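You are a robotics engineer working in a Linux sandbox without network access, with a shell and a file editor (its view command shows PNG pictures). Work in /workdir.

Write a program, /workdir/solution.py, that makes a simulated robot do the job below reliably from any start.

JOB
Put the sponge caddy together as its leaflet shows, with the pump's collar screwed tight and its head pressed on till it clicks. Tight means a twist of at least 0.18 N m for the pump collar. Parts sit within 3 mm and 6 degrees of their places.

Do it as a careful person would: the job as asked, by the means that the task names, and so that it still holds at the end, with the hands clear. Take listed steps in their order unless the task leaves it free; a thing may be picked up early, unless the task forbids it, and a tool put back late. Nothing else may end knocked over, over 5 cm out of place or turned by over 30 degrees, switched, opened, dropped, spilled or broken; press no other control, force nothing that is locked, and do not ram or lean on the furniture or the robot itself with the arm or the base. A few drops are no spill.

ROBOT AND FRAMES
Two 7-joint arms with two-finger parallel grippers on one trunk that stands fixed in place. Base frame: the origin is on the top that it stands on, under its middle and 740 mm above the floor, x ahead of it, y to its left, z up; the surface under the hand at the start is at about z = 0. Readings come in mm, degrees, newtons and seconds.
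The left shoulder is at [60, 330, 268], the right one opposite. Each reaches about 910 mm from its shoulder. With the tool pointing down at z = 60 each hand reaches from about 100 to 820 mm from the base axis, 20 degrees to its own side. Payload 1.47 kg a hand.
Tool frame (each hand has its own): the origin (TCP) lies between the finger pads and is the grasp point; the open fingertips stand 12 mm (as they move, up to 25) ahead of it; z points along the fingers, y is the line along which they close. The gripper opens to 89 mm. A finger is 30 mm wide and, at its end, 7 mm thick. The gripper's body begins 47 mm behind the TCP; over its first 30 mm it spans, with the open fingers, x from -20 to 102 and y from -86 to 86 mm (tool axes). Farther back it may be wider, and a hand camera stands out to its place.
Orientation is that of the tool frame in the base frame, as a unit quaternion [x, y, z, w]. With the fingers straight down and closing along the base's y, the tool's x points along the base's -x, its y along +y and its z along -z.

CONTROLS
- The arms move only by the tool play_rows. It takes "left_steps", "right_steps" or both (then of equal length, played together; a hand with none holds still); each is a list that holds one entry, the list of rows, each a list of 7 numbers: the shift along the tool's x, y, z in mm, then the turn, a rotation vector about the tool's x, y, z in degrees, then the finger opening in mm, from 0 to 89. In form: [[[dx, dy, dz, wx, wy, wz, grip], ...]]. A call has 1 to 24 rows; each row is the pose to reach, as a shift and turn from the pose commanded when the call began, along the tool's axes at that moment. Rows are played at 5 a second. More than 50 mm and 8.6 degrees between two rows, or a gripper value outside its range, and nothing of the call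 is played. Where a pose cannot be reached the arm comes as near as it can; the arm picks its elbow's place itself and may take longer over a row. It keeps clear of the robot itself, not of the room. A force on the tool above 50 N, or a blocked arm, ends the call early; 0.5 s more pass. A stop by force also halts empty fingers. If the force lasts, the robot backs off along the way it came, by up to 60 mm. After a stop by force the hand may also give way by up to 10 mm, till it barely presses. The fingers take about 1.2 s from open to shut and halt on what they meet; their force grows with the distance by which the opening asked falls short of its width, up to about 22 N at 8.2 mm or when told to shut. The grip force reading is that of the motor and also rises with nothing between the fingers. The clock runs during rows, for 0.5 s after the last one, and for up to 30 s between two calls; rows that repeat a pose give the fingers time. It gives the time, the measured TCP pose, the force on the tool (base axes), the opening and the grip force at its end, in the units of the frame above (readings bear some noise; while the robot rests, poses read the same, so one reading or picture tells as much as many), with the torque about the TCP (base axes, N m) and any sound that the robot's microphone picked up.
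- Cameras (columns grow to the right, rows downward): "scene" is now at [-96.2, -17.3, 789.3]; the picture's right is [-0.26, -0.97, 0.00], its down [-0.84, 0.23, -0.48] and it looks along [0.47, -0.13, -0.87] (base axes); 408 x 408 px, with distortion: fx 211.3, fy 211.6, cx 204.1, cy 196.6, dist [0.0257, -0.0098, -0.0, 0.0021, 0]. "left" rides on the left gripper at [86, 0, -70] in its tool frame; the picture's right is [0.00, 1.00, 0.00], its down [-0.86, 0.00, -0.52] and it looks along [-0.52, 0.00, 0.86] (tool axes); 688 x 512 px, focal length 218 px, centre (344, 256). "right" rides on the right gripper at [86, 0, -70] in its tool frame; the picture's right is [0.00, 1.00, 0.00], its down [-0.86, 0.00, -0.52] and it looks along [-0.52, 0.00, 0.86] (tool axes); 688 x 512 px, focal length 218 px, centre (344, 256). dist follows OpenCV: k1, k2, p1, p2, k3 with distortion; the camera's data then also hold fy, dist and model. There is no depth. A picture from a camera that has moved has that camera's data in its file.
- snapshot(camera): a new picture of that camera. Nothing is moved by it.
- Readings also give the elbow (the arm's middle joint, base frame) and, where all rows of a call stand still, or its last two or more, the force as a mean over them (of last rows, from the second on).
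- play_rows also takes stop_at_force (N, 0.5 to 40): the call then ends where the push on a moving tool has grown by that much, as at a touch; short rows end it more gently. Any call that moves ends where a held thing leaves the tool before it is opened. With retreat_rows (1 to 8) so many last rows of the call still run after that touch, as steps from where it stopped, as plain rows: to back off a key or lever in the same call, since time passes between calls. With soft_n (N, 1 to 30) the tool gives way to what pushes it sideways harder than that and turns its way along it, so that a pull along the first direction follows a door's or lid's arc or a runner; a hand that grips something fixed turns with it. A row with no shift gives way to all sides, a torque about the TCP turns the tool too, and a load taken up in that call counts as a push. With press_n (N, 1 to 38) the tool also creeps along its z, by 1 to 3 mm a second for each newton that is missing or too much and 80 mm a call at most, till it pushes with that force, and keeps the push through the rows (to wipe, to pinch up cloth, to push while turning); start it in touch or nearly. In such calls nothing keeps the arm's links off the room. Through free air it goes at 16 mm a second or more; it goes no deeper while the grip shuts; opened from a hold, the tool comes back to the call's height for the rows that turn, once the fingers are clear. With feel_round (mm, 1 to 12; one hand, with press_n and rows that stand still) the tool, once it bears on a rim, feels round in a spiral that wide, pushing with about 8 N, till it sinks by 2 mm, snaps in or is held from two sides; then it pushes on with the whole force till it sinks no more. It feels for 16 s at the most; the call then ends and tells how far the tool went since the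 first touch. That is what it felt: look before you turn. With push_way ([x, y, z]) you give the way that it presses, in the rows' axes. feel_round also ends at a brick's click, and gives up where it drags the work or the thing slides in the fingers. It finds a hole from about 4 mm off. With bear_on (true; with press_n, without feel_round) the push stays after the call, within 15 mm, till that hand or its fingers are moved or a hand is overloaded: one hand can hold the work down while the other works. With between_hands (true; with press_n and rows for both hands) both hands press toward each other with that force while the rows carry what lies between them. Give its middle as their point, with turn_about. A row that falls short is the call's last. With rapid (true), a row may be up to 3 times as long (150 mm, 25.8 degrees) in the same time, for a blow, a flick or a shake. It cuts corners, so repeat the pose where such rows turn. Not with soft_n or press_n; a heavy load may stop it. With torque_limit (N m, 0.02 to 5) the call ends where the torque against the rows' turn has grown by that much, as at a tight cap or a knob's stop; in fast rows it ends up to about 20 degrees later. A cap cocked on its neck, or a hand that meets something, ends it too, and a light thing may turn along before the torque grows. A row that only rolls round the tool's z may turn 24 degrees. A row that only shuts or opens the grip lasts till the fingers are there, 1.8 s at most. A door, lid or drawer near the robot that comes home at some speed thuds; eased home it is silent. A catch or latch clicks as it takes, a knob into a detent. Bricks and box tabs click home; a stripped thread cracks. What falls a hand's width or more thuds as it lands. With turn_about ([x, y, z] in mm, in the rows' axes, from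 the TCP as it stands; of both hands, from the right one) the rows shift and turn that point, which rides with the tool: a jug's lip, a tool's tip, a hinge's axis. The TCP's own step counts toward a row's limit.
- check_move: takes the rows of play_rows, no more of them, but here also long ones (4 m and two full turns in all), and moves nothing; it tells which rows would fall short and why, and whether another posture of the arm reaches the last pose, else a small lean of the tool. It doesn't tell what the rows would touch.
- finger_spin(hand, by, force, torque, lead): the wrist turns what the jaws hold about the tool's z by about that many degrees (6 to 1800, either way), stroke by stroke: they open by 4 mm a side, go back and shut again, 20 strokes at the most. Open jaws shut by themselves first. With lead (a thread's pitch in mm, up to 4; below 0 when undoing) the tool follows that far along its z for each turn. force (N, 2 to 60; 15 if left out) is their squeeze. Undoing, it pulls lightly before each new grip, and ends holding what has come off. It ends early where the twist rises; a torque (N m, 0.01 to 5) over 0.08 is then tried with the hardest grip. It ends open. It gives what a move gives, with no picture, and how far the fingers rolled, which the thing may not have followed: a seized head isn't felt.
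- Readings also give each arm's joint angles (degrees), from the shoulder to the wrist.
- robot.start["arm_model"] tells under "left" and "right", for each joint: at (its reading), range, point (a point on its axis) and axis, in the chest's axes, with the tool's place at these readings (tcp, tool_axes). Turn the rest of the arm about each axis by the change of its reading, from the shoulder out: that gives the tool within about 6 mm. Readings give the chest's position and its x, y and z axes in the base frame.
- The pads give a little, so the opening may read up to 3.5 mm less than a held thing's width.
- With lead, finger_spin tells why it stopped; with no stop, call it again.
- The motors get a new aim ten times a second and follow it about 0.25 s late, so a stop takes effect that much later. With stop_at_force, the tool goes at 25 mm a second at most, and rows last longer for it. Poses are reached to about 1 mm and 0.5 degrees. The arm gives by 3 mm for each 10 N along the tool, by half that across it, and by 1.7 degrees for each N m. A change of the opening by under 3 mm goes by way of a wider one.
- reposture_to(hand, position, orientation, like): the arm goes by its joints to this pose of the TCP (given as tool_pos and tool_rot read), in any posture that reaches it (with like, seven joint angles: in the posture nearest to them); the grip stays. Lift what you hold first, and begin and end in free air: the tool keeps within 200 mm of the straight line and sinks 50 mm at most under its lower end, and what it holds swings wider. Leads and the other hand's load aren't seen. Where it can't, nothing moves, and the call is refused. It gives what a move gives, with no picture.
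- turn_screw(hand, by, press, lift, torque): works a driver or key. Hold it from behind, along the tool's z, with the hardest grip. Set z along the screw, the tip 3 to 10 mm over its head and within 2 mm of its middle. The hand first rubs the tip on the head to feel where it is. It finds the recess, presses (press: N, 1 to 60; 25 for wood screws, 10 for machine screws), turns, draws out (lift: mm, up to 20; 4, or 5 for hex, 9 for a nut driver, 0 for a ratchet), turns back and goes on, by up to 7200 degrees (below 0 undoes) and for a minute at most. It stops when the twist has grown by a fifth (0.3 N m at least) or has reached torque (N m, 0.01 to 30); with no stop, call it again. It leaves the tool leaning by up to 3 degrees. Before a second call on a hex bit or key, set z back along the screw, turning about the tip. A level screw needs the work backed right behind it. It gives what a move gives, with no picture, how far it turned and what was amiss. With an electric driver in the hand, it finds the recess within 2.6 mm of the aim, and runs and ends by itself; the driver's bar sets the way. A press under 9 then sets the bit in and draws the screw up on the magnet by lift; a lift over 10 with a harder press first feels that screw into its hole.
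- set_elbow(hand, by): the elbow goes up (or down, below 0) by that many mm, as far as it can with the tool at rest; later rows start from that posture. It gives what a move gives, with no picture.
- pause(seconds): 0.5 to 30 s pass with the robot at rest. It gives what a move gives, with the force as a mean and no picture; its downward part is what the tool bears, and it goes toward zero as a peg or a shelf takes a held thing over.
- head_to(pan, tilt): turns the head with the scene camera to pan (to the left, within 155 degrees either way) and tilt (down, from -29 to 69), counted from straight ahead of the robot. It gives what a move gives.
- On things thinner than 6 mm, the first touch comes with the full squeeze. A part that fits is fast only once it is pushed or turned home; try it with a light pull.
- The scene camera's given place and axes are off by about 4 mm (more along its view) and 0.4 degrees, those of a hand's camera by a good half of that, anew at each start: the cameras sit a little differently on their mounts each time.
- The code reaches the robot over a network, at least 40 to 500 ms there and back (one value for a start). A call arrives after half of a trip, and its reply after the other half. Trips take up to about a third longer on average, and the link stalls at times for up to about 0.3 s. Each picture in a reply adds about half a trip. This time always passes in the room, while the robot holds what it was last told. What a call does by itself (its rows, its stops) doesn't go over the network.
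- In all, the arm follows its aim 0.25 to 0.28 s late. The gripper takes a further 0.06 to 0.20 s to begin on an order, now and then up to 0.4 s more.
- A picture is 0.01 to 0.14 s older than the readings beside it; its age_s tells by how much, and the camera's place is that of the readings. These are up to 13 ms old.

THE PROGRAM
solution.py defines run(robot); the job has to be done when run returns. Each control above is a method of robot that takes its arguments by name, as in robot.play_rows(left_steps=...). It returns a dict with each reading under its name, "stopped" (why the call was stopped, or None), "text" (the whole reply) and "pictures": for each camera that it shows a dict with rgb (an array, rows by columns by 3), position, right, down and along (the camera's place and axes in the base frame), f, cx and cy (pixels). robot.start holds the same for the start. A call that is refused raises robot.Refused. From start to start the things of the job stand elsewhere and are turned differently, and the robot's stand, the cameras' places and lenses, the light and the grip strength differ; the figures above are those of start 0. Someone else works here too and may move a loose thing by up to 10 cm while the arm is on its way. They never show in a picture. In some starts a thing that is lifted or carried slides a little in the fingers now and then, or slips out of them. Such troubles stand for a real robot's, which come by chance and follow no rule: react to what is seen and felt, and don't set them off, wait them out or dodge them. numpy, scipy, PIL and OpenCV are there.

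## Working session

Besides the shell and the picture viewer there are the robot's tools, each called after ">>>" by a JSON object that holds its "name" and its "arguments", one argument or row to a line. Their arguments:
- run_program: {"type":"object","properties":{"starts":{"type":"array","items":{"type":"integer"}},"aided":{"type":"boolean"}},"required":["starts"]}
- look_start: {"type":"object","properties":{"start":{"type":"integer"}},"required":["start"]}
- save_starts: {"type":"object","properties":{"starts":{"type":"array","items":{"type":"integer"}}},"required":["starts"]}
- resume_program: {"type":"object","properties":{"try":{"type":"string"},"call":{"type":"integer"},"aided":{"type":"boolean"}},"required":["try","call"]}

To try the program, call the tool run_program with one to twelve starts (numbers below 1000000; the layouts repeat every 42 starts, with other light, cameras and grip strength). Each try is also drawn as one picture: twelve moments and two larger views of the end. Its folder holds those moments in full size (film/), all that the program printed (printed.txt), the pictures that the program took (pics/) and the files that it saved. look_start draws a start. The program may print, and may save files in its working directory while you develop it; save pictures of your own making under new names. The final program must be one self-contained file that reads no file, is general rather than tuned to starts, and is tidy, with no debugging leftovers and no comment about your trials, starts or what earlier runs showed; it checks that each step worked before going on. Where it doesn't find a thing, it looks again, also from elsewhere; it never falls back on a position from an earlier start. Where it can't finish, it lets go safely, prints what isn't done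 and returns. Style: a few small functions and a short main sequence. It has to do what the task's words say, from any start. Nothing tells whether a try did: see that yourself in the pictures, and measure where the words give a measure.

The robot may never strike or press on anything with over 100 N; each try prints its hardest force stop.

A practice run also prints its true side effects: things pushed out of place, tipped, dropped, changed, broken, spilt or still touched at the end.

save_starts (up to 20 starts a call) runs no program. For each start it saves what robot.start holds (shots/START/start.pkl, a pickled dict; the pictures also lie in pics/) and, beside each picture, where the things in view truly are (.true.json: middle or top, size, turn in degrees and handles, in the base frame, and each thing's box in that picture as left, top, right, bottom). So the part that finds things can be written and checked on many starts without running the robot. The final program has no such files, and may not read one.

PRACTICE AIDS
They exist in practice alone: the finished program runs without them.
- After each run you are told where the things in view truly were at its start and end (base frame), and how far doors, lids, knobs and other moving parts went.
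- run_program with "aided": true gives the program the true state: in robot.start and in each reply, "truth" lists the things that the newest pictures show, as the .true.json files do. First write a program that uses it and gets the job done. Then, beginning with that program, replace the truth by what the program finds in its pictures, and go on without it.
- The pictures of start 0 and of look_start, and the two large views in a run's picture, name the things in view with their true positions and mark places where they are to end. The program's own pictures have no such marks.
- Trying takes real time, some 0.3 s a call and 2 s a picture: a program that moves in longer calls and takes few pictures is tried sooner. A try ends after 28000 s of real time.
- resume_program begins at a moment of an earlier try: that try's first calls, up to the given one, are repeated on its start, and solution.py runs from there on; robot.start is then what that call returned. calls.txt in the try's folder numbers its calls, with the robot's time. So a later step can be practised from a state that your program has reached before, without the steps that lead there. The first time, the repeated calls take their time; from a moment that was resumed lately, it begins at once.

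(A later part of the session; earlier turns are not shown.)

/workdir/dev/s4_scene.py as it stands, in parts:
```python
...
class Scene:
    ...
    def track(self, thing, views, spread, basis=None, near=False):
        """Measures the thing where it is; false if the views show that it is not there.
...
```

```bash
cd /workdir/runs; cat > ../dev/brief.sh <<'E'
grep -vE '^\[[0-9]+\]  track.*[^N]$|^search|^calibrated|^checkpoint|^site|^  stroke|^\s*$|^\.\.\.|^    [a-z]+ 0\.|^\[[0-9]+\]    |^  File|^    (self|return|~|cell|raise|if|r=)|^ +[~^]' /workdir/runs/$1*/printed.txt | cut -c1-${2:-170}
E
bash ../dev/brief.sh 038_start112; echo; bash ../dev/brief.sh 038_start113
```

```text
DROPS {'grid': 0.8, 'flask': 1.0, 'divider': 0.3, 'brush': 0.5, 'pot': 0.5}
[0]search flask 0.65 [[0.0, 0.0, 1.0], [387.4, -276.8, 0.0]]
[1]search pot 0.62 [[0.0, 0.0, 1.0], [413.8, -178.7, -0.2]]
[2]search rail block 0.75 [[-0.0, 0.0, 1.0], [486.5, -381.2, -0.0]]
[3]search pump stand 0.66 [[-0.0, -0.0, 1.0], [513.3, -194.5, -0.0]]
[4]search base 0.66 [[0.0, -0.0, 1.0], [340.7, -557.7, -0.0]]
[5]search divider 0.57 [[-0.0, -0.0, 1.0], [525.7, -594.2, 5.0]]
[6]search tray 0.66 [[-0.0, -0.0, 1.0], [305.3, -0.9, -0.0]]
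[7]search brush 0.58 [[-0.0, -0.0, 1.0], [518.6, -119.6, -0.0]]
[8]search pan 0.67 [[-0.0, 0.0, 1.0], [144.0, -461.2, 0.0]]
[9]search grid 0.5 [[0.0, -0.0, 1.0], [113.2, -591.7, -0.0]]
[10]search collar 0.54 [[-0.0, -0.0, 1.0], [267.0, -98.4, -0.0]]
[11]search head 0.48 [[-0.0, -0.0, 1.0], [312.0, -188.2, 0.0]]
plan base table right grip 0.0 cost 1.1 (0, [-35, 5, 0, 145, 0, 31, -131], 0) (0, [-33, -10, 0, 162, 0, 28, 27], 0)
gripped base 13.9 [-0.3 -0.3  0.4]
the base slipped out of the fingers; trying again
plan base table right grip 0.0 cost 1.2 (0, [-34, 1, 0, 150, 0, 29, -90], 0) (0, [-33, -10, 0, 162, 0, 28, 27], 0)
[14]  track base worth 0.94 [0.13 0.09 0.12] score 0.14 [ 0.3  0.1 -0.1] [ 0.2 -0.2 -0. ] UNSEEN
the base is no longer where it was; trying again
plan base table right grip 0.0 cost 1.0 (0, [-47, 5, 0, 145, 0, 30, -102], 0) (0, [-33, -10, 0, 162, 0, 28, 27], 0)
gripped base 13.9 [-0.1  1.6  0.3]
insert base [-0.1 -0.6  0.5] [-0.3 -0.4 -7.5] True 
===== fit the pan
plan pan  right grip 2.2 cost 4.8 (30, [-20, -10, 0, 167, -24, 50, 162], 0) (30, [-54, -8, 0, 165, 60, 35, -137], 0)
gripped pan 14.0 [-0.3  0.9 -0.1]
   refused [-18. -38.   2. 158. -16.  85. 149.] [ -69.  -32.  -11.  156.   25.   67. -120.] it found no way there; nothing moved
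insert pan [3.5 2.3 0.9] [-0.3 -0.7 -0.5] True 
===== fit the grid
plan grid  right grip 0.0 cost 1.1 (0, [-78, -13, 0, 170, 0, 23, 80], 0) (0, [-26, -8, 0, 158, 0, 29, -56], 0)
gripped grid 11.9 [ 0.9 -0.2 -0.3]
FORCED DROP grid [ 313. -515.   87.]
the grid slipped out of the fingers; trying again
plan grid  right grip 0.0 cost 1.4 (0, [-46, -10, 0, 167, 0, 23, -80], 0) (0, [-26, -8, 0, 158, 0, 29, 124], 0)
gripped grid 11.9 [-0.7 -0.2 -0.2]
insert grid [-0.2  0.1  0. ] [-0.7 -0.2  0.3] True 
===== fit the divider
plan divider  right grip 0.6 cost 1.2 (1, [-30, 24, 0, 114, -1, 42, -45], 0) (0, [-28, -10, 0, 153, 0, 36, -58], 0)
gripped divider 3.9 [ 0.2  0.2 -0.3]
FORCED DROP divider [ 479. -564.   85.]
the divider slipped out of the fingers; trying again
set aside divider
plan divider table right grip 4.8 cost 5.8 (15, [-31, 30, 0, 111, 6, 53, 14], 0) (15, [39, 13, 0, 138, -8, 43, -15], 0)
gripped divider 80.0 [-0.7  1.1  2.5]
insert divider [0.3 0.2 0.4] [-0.4  0.7  0.1] True 
the divider could not be taken to its seat from where it lay; trying again
set aside divider
plan divider table right grip 2.3 cost 3.3 (0, [41, 3, 0, 154, 0, 22, -109], 0) (0, [33, 19, 0, 131, 0, 30, -57], 0)
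gripped divider 0.0 [-0.5  0.1 -0.6]
the fingers did not get hold of the divider; trying again
set aside divider
plan divider table left grip 2.3 cost 3.5 (0, [59, 26, 0, 120, 0, 34, -151], 0) (0, [73, 27, 0, 117, 0, 35, 73], 0)
the divider could not be taken to its seat from where it lay; trying again
set aside divider
plan divider table left grip 2.8 cost 4.0 (15, [58, 27, 0, 121, -23, 20, -127], 0) (15, [56, 38, 0, 97, -10, 58, -28], 0)
gripped divider 50.0 [-0.3 -0.3  0.4]
insert divider [-0.1 -0.1 -0.4] [0.5 0.4 0. ] True 
the divider could not be taken to its seat from where it lay; trying again
set aside divider
plan divider table right grip 2.3 cost 4.0 (0, [34, 10, 0, 144, 0, 25, 124], 0) (0, [37, 3, 0, 154, 0, 22, 97], 0)
gripped divider 49.8 [ 0.2 -0.4  0.1]
insert divider [ 0.6  0.6 -0.2] [-0.2 -0.4  0.2] True 
the divider could not be taken to its seat from where it lay; trying again
set aside divider
plan divider table right grip 2.8 cost 4.5 (15, [41, 5, 0, 151, -29, 31, -53], 0) (15, [33, 18, 0, 132, -27, 34, -64], 0)
gripped divider 50.1 [-0.4 -0.8  0. ]
insert divider [ 0.3 -0.3 -0.3] [ 0.3 -0.6  0.4] True 
the divider could not be taken to its seat from where it lay; trying again
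set aside divider
plan divider table right grip 2.3 cost 4.4 (0, [72, 12, -35, 144, 16, 26, -97], 0) (0, [37, 3, 0, 155, 0, 22, 37], 0)
gripped divider 0.0 [-2.5 -1.4  9.4]
Stopped: the fingers did not get hold of the divider. Not done: fit the divider, fit the flask.
Traceback (most recent call last):
<run_path>.Failed: the fingers did not get hold of the divider

DROPS {'base': 0.5, 'pan': 0.9, 'divider': 0.5}
[0]search flask 0.55 [[0.0, 0.0, 1.0], [351.6, -298.8, -0.3]]
[1]search pot 0.57 [[0.0, 0.0, 1.0], [257.9, -217.0, 0.0]]
[2]search rail block 0.63 [[-0.0, 0.0, 1.0], [517.2, -476.9, 0.1]]
[3]search pump stand 0.55 [[-0.0, -0.0, 1.0], [523.5, -243.6, -0.2]]
[4]search base 0.46 [[-0.0, -0.0, 1.0], [205.0, -508.8, -0.0]]
[5]search divider 0.55 [[0.0, -0.0, 1.0], [498.3, -747.2, 5.0]]
[6]search tray 0.57 [[-0.0, 0.0, 1.0], [301.9, -103.8, 0.0]]
[7]search brush 0.45 [[-0.0, 0.0, 1.0], [408.1, -403.3, 0.1]]
[8]search pan 0.56 [[0.0, -0.0, 1.0], [148.8, -720.5, 0.1]]
[9]search grid 0.38 [[-0.0, -0.0, 1.0], [342.0, -575.9, -0.1]]
[10]search collar 0.48 [[0.0, 0.0, 1.0], [433.0, -505.2, 0.1]]
[11]search head 0.43 [[-0.0, -0.0, 1.0], [187.0, -338.0, 0.0]]
set aside head
plan head table right grip 3.0 cost 4.7 (30, [-10, -17, 0, 172, 10, 54, 8], 0) (30, [-51, 26, 0, 117, -19, 64, -23], 0)
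gripped head 26.4 [0.5 1.6 0.6]
the fingers did not get hold of the head; trying again
set aside pot
plan pot table left grip 0.0 cost 0.8 (0, [70, 33, 0, 102, 0, 45, -31], 0) (0, [54, 46, 0, 79, 0, 55, -21], 0)
gripped pot 0.0 [ 0.2 -0.7 -0.8]
the fingers did not get hold of the pot; trying again
set aside pot
plan pot table left grip 0.0 cost 0.5 (0, [70, 33, 0, 101, 0, 45, 59], 0) (0, [54, 46, 0, 79, 0, 55, -6], 0)
[14]  track pot worth 1.00 [0.07 0.08 0.07] score 0.09 [13.7 -8.7 -0. ] [-0. -0.  0.] UNSEEN
the pot is no longer where it was; trying again
set aside head
plan head table right grip 3.0 cost 6.0 (30, [-41, -19, 35, 171, 23, 57, -1], 0) (30, [-51, 26, 0, 117, -19, 64, -23], 0)
set aside head
plan head table right grip 0.0 cost 4.9 (0, [-74, -24, 55, 173, -136, -28, 33], 0) (0, [-61, 11, 0, 143, 0, 26, -61], 0)
   refused [-42. -36.  22. 107.  18. 137.   9.] [ -67.  -53.   26.  143. -159.  -88.   44.] it found no way there; nothing moved
   refused [-93. -46.  51.  96. 160. -28. 174.] [ -67.  -53.   26.  143. -159.  -88.   44.] it found no way there; nothing moved
   refused [-76. -48.  39. 120.   1. -58. 103.] [ -67.  -53.   26.  143. -159.  -88.   44.] it found no way there; nothing moved
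   refused [-66. -48.  30. 132. -81. -69.  72.] [ -67.  -53.   26.  143. -159.  -88.   44.] it found no way there; nothing moved
   refused [ -66.  -51.   28.  138. -120.  -78.   58.] [ -67.  -53.   26.  143. -159.  -88.   44.] it found no way there; nothing moved
   refused [ -65.  -52.   26.  140. -140.  -82.   51.] [ -67.  -53.   26.  143. -159.  -88.   44.] it found no way there; nothing moved
   refused [ -65.  -52.   26.  142. -150.  -84.   48.] [ -67.  -53.   26.  143. -159.  -88.   44.] it found no way there; nothing moved
the right hand did not get where it should: out of reach; trying again
plan base table right grip 0.0 cost 6.5 (0, [-46, -19, 0, 170, 0, 29, -117], 0) (0, [3, -16, 0, 167, 0, 28, 23], 24)
set aside flask
plan flask table right grip 0.0 cost 0.8 (0, [7, -19, 0, 163, 0, 36, -11], 0) (0, [18, 3, 0, 140, 0, 37, 78], 0)
   refused [ -16.  -40.    9.  147. -174.  -74.   84.] [ -14.  -41.   21.  145. -166.  -75.   93.] it found no way there; nothing moved
the right hand did not get where it should: out of reach; trying again
plan base table right grip 0.6 cost 7.2 (0, [-46, -21, 0, 170, 0, 31, 63], 0) (0, [3, -17, 0, 167, 0, 30, -157], 24)
set aside flask
plan flask table left grip 0.0 cost 0.9 (0, [65, 55, 0, 58, 0, 67, -37], 0) (0, [58, 38, 0, 88, 0, 54, -2], 0)
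   refused [ -16.  -40.    9.  147. -174.  -74.   84.] [ -14.  -41.   21.  145. -166.  -75.   93.] it found no way there; nothing moved
the right hand did not get where it should: out of reach; trying again
plan base table right grip 0.0 cost 6.9 (0, [-46, -19, 0, 170, 0, 29, -117], 0) (0, [3, -16, 0, 167, 0, 28, 23], 24)
set aside flask
plan flask table left grip 0.0 cost 0.7 (0, [65, 55, 0, 58, 0, 67, -52], 0) (0, [58, 38, 0, 88, 0, 54, 13], 0)
   refused [ -16.  -40.    9.  147. -174.  -74.   84.] [ -14.  -41.   21.  145. -166.  -75.   93.] it found no way there; nothing moved
the right hand did not get where it should: out of reach; trying again
plan base table right grip 0.0 cost 7.4 (0, [-46, -19, 0, 170, 0, 29, 63], 0) (0, [3, -16, 0, 167, 0, 28, -157], 24)
set aside flask
plan flask table left grip 0.0 cost 0.9 (0, [65, 55, 0, 58, 0, 67, -52], 0) (0, [54, 47, 0, 72, 0, 61, -6], 0)
   refused [ -16.  -40.    9.  147. -174.  -74.   84.] [ -14.  -41.   21.  145. -166.  -75.   93.] it found no way there; nothing moved
Stopped: the right hand did not get where it should: out of reach. Not done: fit the pan, fit the grid, fit the divider, fit the flask.
Traceback (most recent call last):
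<run_path>.Failed: the right hand did not get where it should: out of reach
   refused [ -16.  -40.    9.  147. -174.  -74.   84.] [ -14.  -41.   21.  145. -166.  -75.   93.] it found no way there; nothing moved
the right hand did not get where it should: out of reach
```

```bash
cd /workdir; ls dev; wc -l dev/s?_*.py
```

```text
a.png
am27.py
b.png
brief.sh
cal27.pkl
cam.py
col.pkl
col.py
drop.py
drop2.py
ds.py
ds_24_21.pkl
ds_24_9.pkl
dv.py
e1.py
e2.py
ed.py
fake.py
final.sh
kin0.py
kin1.py
kin_t.py
leaf.png
lib0.py
mk.sh
mk0.sh
off.py
offall.sh
old_s1.txt
old_s2.txt
old_s2_stereo.txt
old_s4.txt
p1.py
p2.py
p3.py
p4.py
p5.py
p6.py
p7.py
p8.py
p9.py
pl0.png
pl1.png
pl2.png
plan.py
pr.sh
rec.py
res.py
rs.sh
s0_head.py
s1_shapes.py
s2_vision.py
s3_arm.py
s4_scene.py
s5_plan.py
s6_cell.py
s7_job.py
s8_main.py
sc0.png
sc1.png
sc2.png
sc3.png
t1.py
t10.py
t11.py
t12.py
t13.py
t14.py
t15.py
t16.py
t17.py
t18.py
t19.py
t2.py
t20.py
t21.py
t22.py
t23.py
t24.py
t25.py
t26.py
t27.py
t28.py
t29.py
t3.py
t30.py
t31.py
t32.py
t33.py
t34.py
t35.py
t36.py
t4.py
t40.py
t41.py
t42.py
t43.py
t44.py
t45.py
t46.py
t47.py
t48.py
t5.py
t6.py
t7.py
t8.py
t9.py
tr.py
truth.txt
why.py
   144 dev/s0_head.py
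   296 dev/s1_shapes.py
   302 dev/s2_vision.py
   175 dev/s3_arm.py
   246 dev/s4_scene.py
   227 dev/s5_plan.py
   213 dev/s6_cell.py
   381 dev/s7_job.py
   188 dev/s8_main.py
  2172 total
```

```bash
cd /workdir; bash dev/brief.sh 038_start115; echo ------; bash dev/brief.sh 038_start116
```

```text
DROPS {'pan': 0.5, 'grid': 1.0, 'flask': 0.5}
[0]search flask 0.67 [[-0.0, -0.0, 1.0], [374.4, -90.4, -0.1]]
[1]search pot 0.63 [[0.0, 0.0, 1.0], [76.6, -149.8, 0.0]]
[2]search rail block 0.68 [[0.0, -0.0, 1.0], [479.8, -225.4, 0.0]]
[3]search pump stand 0.58 [[-0.0, 0.0, 1.0], [475.7, -13.1, 0.0]]
[4]search base 0.63 [[-0.0, 0.0, 1.0], [289.6, -273.8, -0.0]]
[5]search divider 0.49 [[0.0, -0.0, 1.0], [463.3, -395.4, 5.0]]
[6]search tray 0.61 [[0.0, 0.0, 1.0], [254.9, 146.5, -0.1]]
[7]search brush 0.6 [[-0.0, 0.0, 1.0], [211.0, -74.1, 0.1]]
[8]search pan 0.57 [[0.0, -0.0, 1.0], [168.6, -446.0, -0.0]]
[9]search grid 0.5 [[0.0, -0.0, 1.0], [334.0, -480.1, -0.0]]
[10]search collar 0.58 [[-0.0, 0.0, 1.0], [333.5, -174.8, -0.1]]
[11]search head 0.5 [[0.0, -0.0, 1.0], [358.1, -3.6, 0.0]]
set aside pan
plan pan table right grip 3.1 cost 8.3 (15, [48, -2, -55, 164, 137, -24, 137], 0) (15, [-51, -21, 0, 174, -8, 41, -14], 0)
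gripped pan 2.8 [-0.7  0.4 -0.7]
FORCED DROP pan [ 169. -416.  147.]
the pan slipped out of the fingers; trying again
   refused [ 39. -37. -31. 154. 146. -70. 132.] [-18. -72.   0. 165.   0.  87.   2.] it found no way there; nothing moved
set aside head
plan head table left grip 0.0 cost 1.4 (0, [48, 17, 0, 134, 0, 29, 119], 0) (0, [68, 28, 0, 116, 0, 36, -112], 0)
gripped head 0.0 [-0.5  0.3  0.3]
the fingers did not get hold of the head; trying again
set aside head
plan head table right grip 0.0 cost 1.8 (0, [48, 16, 0, 134, 0, 29, -22], 0) (0, [77, -7, 0, 166, 0, 21, -133], 0)
[15]  track head worth 1.00 [0.04 0.03 0.09] score 0.26 [  7.  -38.2   0.1] [-0.2  0.2  6.3] UNSEEN
the head is no longer where it was; trying again
set aside head
plan head table left grip 0.0 cost 1.2 (0, [60, 11, 0, 143, 0, 26, -40], 0) (0, [68, 28, 0, 116, 0, 36, 68], 0)
gripped head 26.9 [-0.1 -0.3 -0.5]
insert head [-0.4 -0.6 -0.3] [-0.6  0.7  0.4] True 
plan base table left grip 0.0 cost 3.2 (0, [70, 55, 0, 62, 0, 62, 72], 0) (0, [60, 16, 0, 129, 0, 35, 20], 8)
set aside flask
plan flask table left grip 0.0 cost 0.5 (0, [53, 21, 0, 114, 0, 44, -43], 0) (0, [41, 10, 0, 131, 0, 39, -19], 0)
gripped flask 51.2 [-0.1 -0.4  0.3]
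FORCED DROP flask [395. -28.  79.]
the flask slipped out of the fingers; trying again
plan base table left grip 0.0 cost 3.3 (0, [70, 55, 0, 62, 0, 62, 72], 0) (0, [60, 16, 0, 129, 0, 35, 20], 8)
set aside flask
plan flask table left grip 0.0 cost 0.5 (0, [47, 16, 0, 123, 0, 41, -20], 0) (0, [78, 2, 0, 142, 0, 36, 63], 0)
gripped flask 51.4 [ 0.5 -0.3  0.2]
the flask slipped out of the fingers; trying again
plan base table left grip 0.0 cost 4.0 (0, [68, 38, 0, 94, 0, 48, 70], 0) (0, [50, 13, 0, 134, 0, 33, 10], 8)
set aside flask
plan flask table right grip 0.0 cost 0.6 (0, [43, 10, 0, 131, 0, 39, -80], 0) (0, [72, 0, 0, 144, 0, 36, -33], 0)
gripped flask 51.7 [-0.4 -0.6  3.2]
insert flask [ 0.2  0.7 -0.2] [-0.3  0.6  0.7] True 
plan base table left grip 0.6 cost 1.6 (0, [70, 55, 0, 62, 0, 63, 72], 0) (0, [60, 15, 0, 129, 0, 36, 20], 0)
gripped base 13.8 [ 1.1 -2.4 -0.6]
insert base [0.1 0.  0.7] [-0.4  0.2 -6.1] True 
===== fit the pan
plan pan table right grip 0.0 cost 1.4 (2, [-22, -8, 0, 166, -5, 21, 66], 0) (0, [20, -3, 0, 161, 0, 22, -40], 0)
gripped pan 13.8 [0.5 0.8 0.3]
the pan slipped out of the fingers; trying again
plan pan  left grip 0.0 cost 4.0 (0, [63, 52, 0, 73, 0, 55, -81], 0) (1, [46, 14, 0, 135, 1, 31, -85], 8)
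set aside flask
plan flask table right grip 0.0 cost 0.5 (0, [44, 25, 0, 109, 0, 46, 74], 0) (0, [72, 0, 0, 144, 0, 36, 27], 0)
gripped flask 51.2 [0.4 0.3 0.9]
insert flask [-0.   0.6 -0.5] [ 0.2 -0.4  0.7] True 
plan pan  left grip 0.0 cost 1.8 (0, [63, 52, 0, 73, 0, 55, -81], 0) (1, [46, 14, 0, 135, 1, 31, -85], 0)
gripped pan 13.7 [-0.3  0.8  0.5]
insert pan [-0.1 -1.3 -0.1] [ 0.2 -0.4 -0.1] True 
===== fit the grid
plan grid  right grip 0.0 cost 0.9 (0, [-29, -4, 0, 161, 0, 23, -37], 0) (0, [48, 3, 0, 146, 0, 32, -2], 0)
gripped grid 12.0 [ 0.6 -0.6 -0.1]
FORCED DROP grid [318. -42.  96.]
the grid slipped out of the fingers; trying again
plan grid  right grip 0.0 cost 1.0 (0, [48, 3, 0, 146, 0, 31, -3], 0) (0, [48, 3, 0, 146, 0, 32, -2], 0)
gripped grid 11.8 [ 1.1  0.  -0.1]
insert grid [ 1.   0.7 27.2] [0.4 0.1 0.2] True 
insert grid [-0.2  0.6 -0.2] [-0.1 -0.3 -0.1] True 
===== fit the divider
plan divider  right grip 0.6 cost 1.0 (1, [-9, 5, 0, 141, -1, 34, -3], 0) (0, [51, -2, 0, 144, 0, 38, 1], 0)
gripped divider 3.9 [0.3 0.5 0.6]
insert divider [ 0.4 -0.7  3. ] [-1.4  0.6 -0.2] True 
===== fit the flask
plan flask  right grip 0.0 cost 0.4 (0, [72, 0, 0, 143, 0, 36, -3], 0) (0, [36, 0, 0, 142, 0, 38, 16], 0)
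gripped flask 51.2 [-1.   0.7  0.2]
insert flask [ 0.2 -0.4 24.1] [-0.8  0.8  0. ] True 
felt [-0.1 -1.1 -0.3] [-1.3  0.4  5.8]  None
insert flask [-0.  -0.2 -0.2] [-0.9 -0.7  1.3] True 
The caddy is put together.
------
DROPS {'pan': 1.0, 'grid': 0.5, 'divider': 1.0}
[0]search flask 0.58 [[-0.0, -0.0, 1.0], [546.2, 110.6, 0.0]]
[1]search pot 0.67 [[-0.0, -0.0, 1.0], [114.0, -139.1, -0.0]]
[2]search rail block 0.73 [[-0.0, 0.0, 1.0], [513.1, -168.5, -0.0]]
[3]search pump stand 0.54 [[0.0, -0.0, 1.0], [420.7, 33.1, -0.8]]
[4]search base 0.63 [[0.0, 0.0, 1.0], [400.8, -195.3, 0.1]]
[5]search divider 0.51 [[0.0, -0.0, 1.0], [524.7, -412.5, 4.9]]
[6]search tray 0.59 [[-0.0, 0.0, 1.0], [305.6, 198.0, 0.0]]
[7]search brush 0.6 [[0.0, 0.0, 1.0], [226.9, -118.2, 0.0]]
[8]search pan 0.59 [[-0.0, -0.0, 1.0], [173.6, -439.8, -0.0]]
[9]search grid 0.52 [[0.0, -0.0, 1.0], [214.9, -229.3, 0.1]]
[10]search collar 0.63 [[0.0, 0.0, 1.0], [300.6, -189.9, -0.1]]
[11]search head 0.5 [[-0.0, -0.0, 1.0], [314.9, -108.9, -0.0]]
===== fit the pan
plan pan table right grip 3.1 cost 5.3 (15, [-25, -23, 0, 175, 0, 42, 0], 0) (15, [53, 11, 0, 145, 37, 15, 108], 0)
gripped pan 3.9 [-0.2  1.  -0.7]
FORCED DROP pan [269.  34.  98.]
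the pan slipped out of the fingers; trying again
plan pan  left grip 0.6 cost 7.1 (0, [59, 4, 0, 151, 0, 25, 82], 0) (0, [63, 36, 0, 99, 0, 45, 62], 147456)
set aside brush
plan brush table right grip 0.0 cost 0.7 (0, [52, -23, 0, 168, 0, 35, 21], 0) (0, [37, 28, 0, 105, 0, 46, 22], 0)
gripped brush 31.3 [-0.5  0.3  0.6]
insert brush [0.3 0.6 0.2] [ 0.1 -0.2  0. ] True 
plan pan  left grip 0.6 cost 4.3 (0, [59, 4, 0, 151, 0, 25, 82], 0) (0, [63, 36, 0, 99, 0, 45, 62], 131072)
set aside collar
plan collar table left grip 0.0 cost 0.7 (0, [65, 35, 0, 103, 0, 42, 21], 0) (0, [75, 15, 0, 137, 0, 28, -1], 0)
gripped collar 35.5 [-0.2 -0.2  0.2]
insert collar [ 1.  -0.3  0.2] [-0.5  0.4 -0.1] True 
plan pan  left grip 0.6 cost 1.7 (0, [59, 4, 0, 151, 0, 25, 82], 0) (0, [63, 36, 0, 99, 0, 45, 62], 0)
gripped pan 13.8 [ 0.2 -0.2  0.8]
insert pan [ 1.1 -0.5 -0.2] [-0.2  0.3 -0.3] True 
===== fit the grid
plan grid  left grip 1.1 cost 1.9 (15, [74, 28, 0, 118, 11, 20, -23], 0) (15, [61, 36, 0, 97, -20, 41, 74], 0)
gripped grid 11.9 [ 0.9 -1.1  0.7]
the grid slipped out of the fingers; trying again
plan grid  left grip 1.1 cost 2.3 (15, [74, 28, 0, 118, 10, 19, -23], 0) (15, [61, 36, 0, 97, -20, 41, 74], 0)
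gripped grid 11.9 [0.  0.2 0.3]
insert grid [ 0.4 -1.2  0.2] [ 0.2  0.1 -0.3] True 
===== fit the divider
plan divider  right grip 0.6 cost 1.9 (1, [-10, 16, 0, 127, 0, 38, 19], 0) (0, [18, -7, 0, 150, 0, 37, -160], 0)
gripped divider 4.1 [ 1.   0.  -0.1]
FORCED DROP divider [ 401. -217.  165.]
the divider slipped out of the fingers; trying again
plan divider  right grip 0.6 cost 2.2 (1, [19, -7, 0, 150, -2, 37, -159], 0) (0, [18, -7, 0, 150, 0, 37, -160], 0)
gripped divider 4.0 [ 0.7 -1.6  0.2]
insert divider [-0.9 -0.5  0.1] [-0.6 -0.1  0.3] True 
===== fit the flask
plan flask  right grip 0.0 cost 0.4 (0, [42, 46, 0, 74, 0, 60, 30], 0) (0, [32, 1, 0, 141, 0, 38, -11], 0)
gripped flask 51.0 [ 0.  -0.1  0.4]
insert flask [-0.1  0.2 24.3] [-0.8 -0.5 -0.7] True 
felt [-1.5 -2.   0. ] [1.4 3.  6.9]  None
insert flask [ 0.4  0.3 -0.2] [1.2 0.8 0.1] True 
The caddy is put together.
```

```bash
cd /workdir/dev; cat s0_head.py s3_arm.py
```

```text
"""Puts the sponge caddy together in the order of its leaflet.

The hand cameras find the parts by matching edge and colour models. Every move is checked against a
height map of the table before it is made. Each part is looked at again before it is gripped, in the
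fingers, and in its place. Lengths are in mm and angles in degrees; a pose is a 4 x 4 matrix.
"""
from copy import copy
from dataclasses import dataclass, replace
from functools import cache, cached_property, partial
from itertools import product

import cv2
import numpy as np
from scipy import ndimage
from scipy.spatial.transform import Rotation

X, Y, Z = (1, 0, 0), (0, 1, 0), (0, 0, 1)
UP = np.array(Z, float)
NOWHERE = np.zeros((0, 3))
CHANCE = np.random.default_rng(0)


class Failed(Exception):
    """A step did not work."""


class Refused(Failed):
    """The robot did not take a call."""


class Missing(Failed):
    """A thing has to be looked for."""

    def __init__(self, thing, why):
        super().__init__(f"the {thing.name} {why}")
        thing.lost = True


# ---------------------------------------------------------------- poses

def pose(xyz=(0, 0, 0), yaw=0.0, rot=None):
    """One pose, or many if the arguments are arrays."""
    rot = spin(UP, yaw) if rot is None else rot
    out = np.zeros(np.broadcast_shapes(np.shape(xyz)[:-1], np.shape(rot)[:-2]) + (4, 4))
    out[..., :3, :3], out[..., :3, 3], out[..., 3, 3] = rot, xyz, 1
    return out


def spin(axis, angle):
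    """The rotation about a unit axis, for one angle or an array of them."""
    k = np.cross(np.eye(3), axis)
    a = np.radians(angle)[..., None, None]
    return np.eye(3) + np.sin(a) * k + (1 - np.cos(a)) * (k @ k)


def rotation(vector):
    vector = np.asarray(vector, float)
    return Rotation.from_rotvec(vector.reshape(-1, 3), degrees=True).as_matrix().reshape(vector.shape + (3,))


def rotvec(matrix):
    return Rotation.from_matrix(matrix).as_rotvec(degrees=True)


def tidy(matrix):
    """The rotation nearest to a matrix with rounded entries."""
    return Rotation.from_matrix(matrix).as_matrix()


def aligning(goal, way):
    """The least rotation that turns one direction into the goal."""
    return Rotation.align_vectors([goal], [way])[0].as_matrix()


def inv(frame):
    return np.linalg.inv(frame)


def apply(frame, points):
    return np.atleast_2d(points) @ np.swapaxes(frame[..., :3, :3], -1, -2) + frame[..., None, :3, 3]


def shifted(frame, by):
    return pose(by) @ frame


def nudged(frame, steps, basis):
    """The frame shifted and turned by steps (..., 6) along and about the axes of the pose basis."""
    return basis @ pose(steps[..., :3], rot=rotation(steps[..., 3:])) @ inv(basis) @ frame


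def apart(first, second):
    """The distance and the angle between two poses."""
    return norm(first[:3, 3] - second[:3, 3]), norm(rotvec(first[:3, :3].T @ second[:3, :3]))


def between(first, second, share):
    turn = rotation(share * rotvec(first[:3, :3].T @ second[:3, :3]))
    return pose(first[:3, 3] + share * (second - first)[:3, 3], rot=first[:3, :3] @ turn)


def downward(yaw, tilt=0.0):
    """The tool pointing down with its camera toward yaw, then its fingers tilted toward the camera's side."""
    return spin(UP, yaw) @ np.diag([1.0, -1, -1]) @ spin((0, 1, 0), tilt)


def yaw_of(frame):
    return np.degrees(np.arctan2(frame[..., 1, 0] - frame[..., 0, 1], frame[..., 0, 0] + frame[..., 1, 1]))


def wrap(angle, period=360):
    return (angle + period / 2) % period - period / 2


def norm(vectors):
    return np.linalg.norm(vectors, axis=-1)


def unit(vectors):
    return vectors / np.maximum(norm(vectors), 1e-9)[..., None]


def lattice(*axes):
    return np.stack(np.meshgrid(*axes, indexing="ij"), -1).reshape(-1, len(axes)).astype(float)


def span(reach, step):
    count = int(round(reach / step))
    return step * np.arange(-count, count + 1)


def divide(low, high, step):
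    count = max(1, int(round((high - low) / step)))
    return low + (np.arange(count) + 0.5) * (high - low) / count


def thinned(points, step):
    """The first point in each cube of this size."""
    return points[np.unique(np.floor(points / step) @ (1e8, 1e4, 1), return_index=True)[1]]


def some(points, count):
    """So many of the points, evenly picked."""
    return points[((np.arange(count) + 0.5) * len(points) / count).astype(int)]


# ---------------------------------------------------------------- arms

# Balls that cover the links: a joint, then twice a joint's axis and how far to go along it.
LINKS = np.array([(1, 1, 85, 2, 0), (1, 1, 85, 2, 80), (1, 1, 70, 2, 150), (1, 1, 0, 2, 220), (3, 3, 25, 4, 0),
                  (3, 3, -30, 4, 0), (3, 3, -90, 4, 0), (3, 3, -85, 4, 60), (5, 3, -72, 4, -230), (5, 3, 0, 4, -230),
                  (5, 3, 0, 4, -170), (5, 5, -20, 4, -115), (5, 5, -35, 4, -60), (5, 5, -40, 4, 0), (5, 5, 20, 4, 0),
                  (6, 5, 0, 6, -100), (6, 5, 0, 6, -50), (6, 5, 0, 6, 0)])
HAND = [(0, 45, -70), (0, -45, -70), (70, 0, -75), (-35, 0, -90), (0, 0, -10)]  # and the hand, in the tool frame
UPPER_ARM = 4
# Where the search for a posture starts: the elbow's swing and the first two wrist angles.
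STANCES = np.array([(0, 0, 60), (35, 0, 60), (-35, 0, 60), (70, 0, 60), (-70, 0, 60), (0, 110, 90), (0, -110, 90)])
FOLDED = np.array([(side * swing, -side * 160, -25) for swing in (55, 70, 85, 100) for side in (1, -1)])  # near the shoulder


class Chain:
    """The joints of one arm. Postures are arrays (..., 7) of joint angles."""

    def __init__(self, start, hand):
        model = start["arm_model"][hand]
        chest = pose(start["chest position"], rot=tidy(np.transpose(start["chest axes"])))
        self.points, self.axes = apply(chest, model["point"]), unit(model["axis"] @ chest[:3, :3].T)
        self.tool = chest @ pose(model["tcp"], rot=tidy(np.transpose(model["tool_axes"])))
        self.zero, self.limits = np.array(model["at"]), np.transpose(model["range"])
        self.shoulder, self.sense = self.points[1], np.sign(self.axes[0, 2])

    def forward(self, postures):
        """Each joint's point and axis, and the tool's pose."""
        turn, shift = np.eye(3), np.zeros(postures.shape[:-1] + (3,))
        points, axes = [], []
        for point, axis, angle in zip(self.points, self.axes, np.moveaxis(postures - self.zero, -1, 0)):
            points.append(turn @ point + shift)
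            turn = turn @ spin(axis, angle)
            axes.append(turn @ axis)
            shift = points[-1] - turn @ point
        return np.stack(points, -2), np.stack(axes, -2), pose(shift, rot=turn) @ self.tool

    def balls(self, postures):
        """The middles of the balls that cover the links and the hand."""
        points, axes, tool = self.forward(postures)
        joint, first, first_by, second, second_by = LINKS.T
        aside = axes[..., first, :] * first_by[:, None] + axes[..., second, :] * second_by[:, None]
        return np.concatenate([points[..., joint, :] + self.sense * aside, apply(tool, HAND)], -2)

    def approach(self, postures, goals, rounds=8, free=np.ones(7)):
        """The postures moved to the goals with the least motion of the free joints, and which got there."""
        for _ in range(rounds):
            points, axes, tool = self.forward(postures)
            turn = goals[:, :3, :3] @ np.swapaxes(tool[:, :3, :3], 1, 2)
            error = np.hstack([(goals - tool)[:, :3, 3] / 500, np.radians(rotvec(turn))])
            slopes = np.concatenate([np.cross(axes, tool[:, None, :3, 3] - points) / 500, axes], 2) * free[:, None]
            damped = np.swapaxes(slopes, 1, 2) @ slopes + 1e-4 * np.eye(6)
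            step = np.degrees(slopes @ np.linalg.solve(damped, error[..., None]))[..., 0]
            postures = postures + step * np.minimum(1, 20 / np.abs(step).max(1, keepdims=True).clip(1e-9))
        return postures, norm(error) < 0.002

    def solve(self, goals, stances):
        """A posture for each goal in its stance, and which got there."""
        reach = goals[:, :3, 3] - 200 * goals[:, :3, 2] - self.shoulder
        postures = np.tile([0.0, 0, 0, 120, 0, 0, 0], (len(goals), 1))
        postures[:, [2, 4, 5]] = stances
        postures[:, 0] = self.sense * np.degrees(np.arctan2(reach[:, 1], reach[:, 0])) - stances[:, 0]
        postures[:, 6] = self.sense * yaw_of(inv(self.forward(postures)[2]) @ goals)
        postures, there = self.approach(postures, goals, 16, np.arange(7) != 2)
        return wrap(postures), there

    def strain(self, postures):
        """How awkward the postures are; without end at or past a joint's limit or with the arm stretched out."""
        slack = np.minimum(postures - self.limits[0], self.limits[1] - postures)
        slack[..., 3] = np.minimum(slack[..., 3] + 3, postures[..., 3] - 25)
        strain = np.abs(postures) @ (0, 0, 1 / 50, 0, 1 / 80, 0, 1 / 600) + 8 / slack.min(-1).clip(1)
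        strain += 4 * ((np.abs(postures[..., 0]) > 115) & (postures[..., 1] > 45))  # reaching round behind the mast
        return np.where(slack.min(-1) > 7, strain, np.inf)


class Arm:
    """One arm, its newest readings, what it holds (load), with which grip (hold), and postures that led nowhere."""

    def __init__(self, robot, name):
        self.robot, self.name, self.chain = robot, name, Chain(robot.start, name)
        self.load, self.hold, self.opening, self.parked, self.heard, self.dead_ends = None, None, 89.0, False, "", []
        self.note(robot.start)
        self.camera = Camera(robot.start["pictures"][name], self.tool)

    def note(self, reply):
        def reading(key):
            return np.array(reply[f"{self.name}_{key}"])

        self.tool = self.aim = pose(reading("tool_pos"), rot=Rotation.from_quat(reading("tool_rot")).as_matrix())
        self.posture, self.width = reading("joint angles"), float(reading("gripper_width"))
        self.force, self.torque = reading("contact_force"), reading("wrist_torque")
        self.stopped, self.heard = reply["stopped"], self.heard + str(reply.get("heard", ""))
        self.said = {k: v for k, v in reply.items() if not k.startswith(("left_", "right_", "chest", "head", "time_s", "text", "pictures", "truth", "arm_m"))}  # dbg

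    def call(self, control, **arguments):
        before, width = self.tool, self.width
        self.parked = False
        try:
            self.note(getattr(self.robot, control)(**arguments))
        except self.robot.Refused as refusal:
            raise Refused(f"the {self.name} arm refused a move: {refusal}") from None
        if self.load:
            self.load.carry(self.tool @ inv(before))
            if self.width < width / 2 or "left the tool" in str(self.stopped):
                dropped, self.load = self.load, None
                self.grip(width + 10)
                raise Missing(dropped, "slipped out of the fingers")

    def play(self, path, **options):
        """Plays the tool poses as rows; tells whether they ran to their end.

        Rows count from the commanded pose. It cannot be read, so aim estimates it from rows and readings."""
        for first in range(0, len(path), 24):
            part = path[first:first + 24]
            local = inv(self.aim) @ part
            rows = np.column_stack([local[:, :3, 3], rotvec(local[:, :3, :3]), np.full(len(local), self.opening)])
            self.call("play_rows", **{f"{self.name}_steps": [rows.round(3).tolist()]}, **options)
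            if self.stopped:
                return False
            if np.all(np.less(apart(self.tool, part[-1]), (2, 1))):
                self.aim = between(part[-1], self.tool, 0.3)
        return True

    def glide(self, *goals, step=30.0, hold=2, **options):
        """Moves along straight lines through the goals; tells whether nothing stopped it."""
        path = [self.aim]
        for goal in goals:
            distance, angle = apart(path[-1], goal)
            path += list(between(path[-1], goal, np.linspace(0, 1, int(max(distance / step, angle / 8)) + 2)[1:, None]))
        return self.play(np.array(path[1:] + path[-1:] * hold), **options)

    def move(self, *goals, **options):
        """A glide that has to get there."""
        if not self.glide(*goals, **options) or apart(self.tool, goals[-1])[0] > 6:
            raise Failed(f"the {self.name} hand did not get where it should: {self.stopped or 'out of reach'}")

    def ease(self):
        """Gives way to what presses on the tool."""
        for _ in range(4):
            if norm(self.force) > 3.5:
                self.glide(shifted(self.aim, 0.4 * (self.force - 2 * unit(self.force))))

    def reposture(self, posture):
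        """Goes to a posture with all joints turning evenly; false if the robot refuses."""
        goal = self.chain.forward(posture)[2]
        try:
            self.call("reposture_to", hand=self.name, position=goal[:3, 3].tolist(), like=posture.tolist(),
                      orientation=Rotation.from_matrix(goal[:3, :3]).as_quat().tolist())
        except Refused as refusal:
            print("   refused", self.posture.round(), posture.round(), str(refusal)[30:])  # dbg
            return False
        if self.stopped:
            raise Failed(f"the {self.name} arm was stopped: {self.stopped}")
        return True

    def swing(self, posture):
        """Goes to a posture, in stages if the robot refuses to do it in one, and the last bit by rows if need be."""
        for _ in range(12):
            rest = posture - self.posture
            if np.abs(rest).max() < 2 or self.reposture(posture):
                return
            if np.abs(rest).max() < 12:
                return self.move(self.chain.forward(posture)[2])
            if not any(self.reposture(self.posture + share * rest) for share in (0.5, 0.7, 0.35, 0.2, 0.1)):
                break
        raise Failed(f"the {self.name} arm finds no way to its next posture")

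    def grip(self, opening):
        if self.opening != min(opening, 89):
            self.opening = float(min(opening, 89))
            self.play(self.aim[None])

    def picture(self):
        return View(self.robot.snapshot(camera=self.name)["pictures"][self.name], self.camera, self.width)
```

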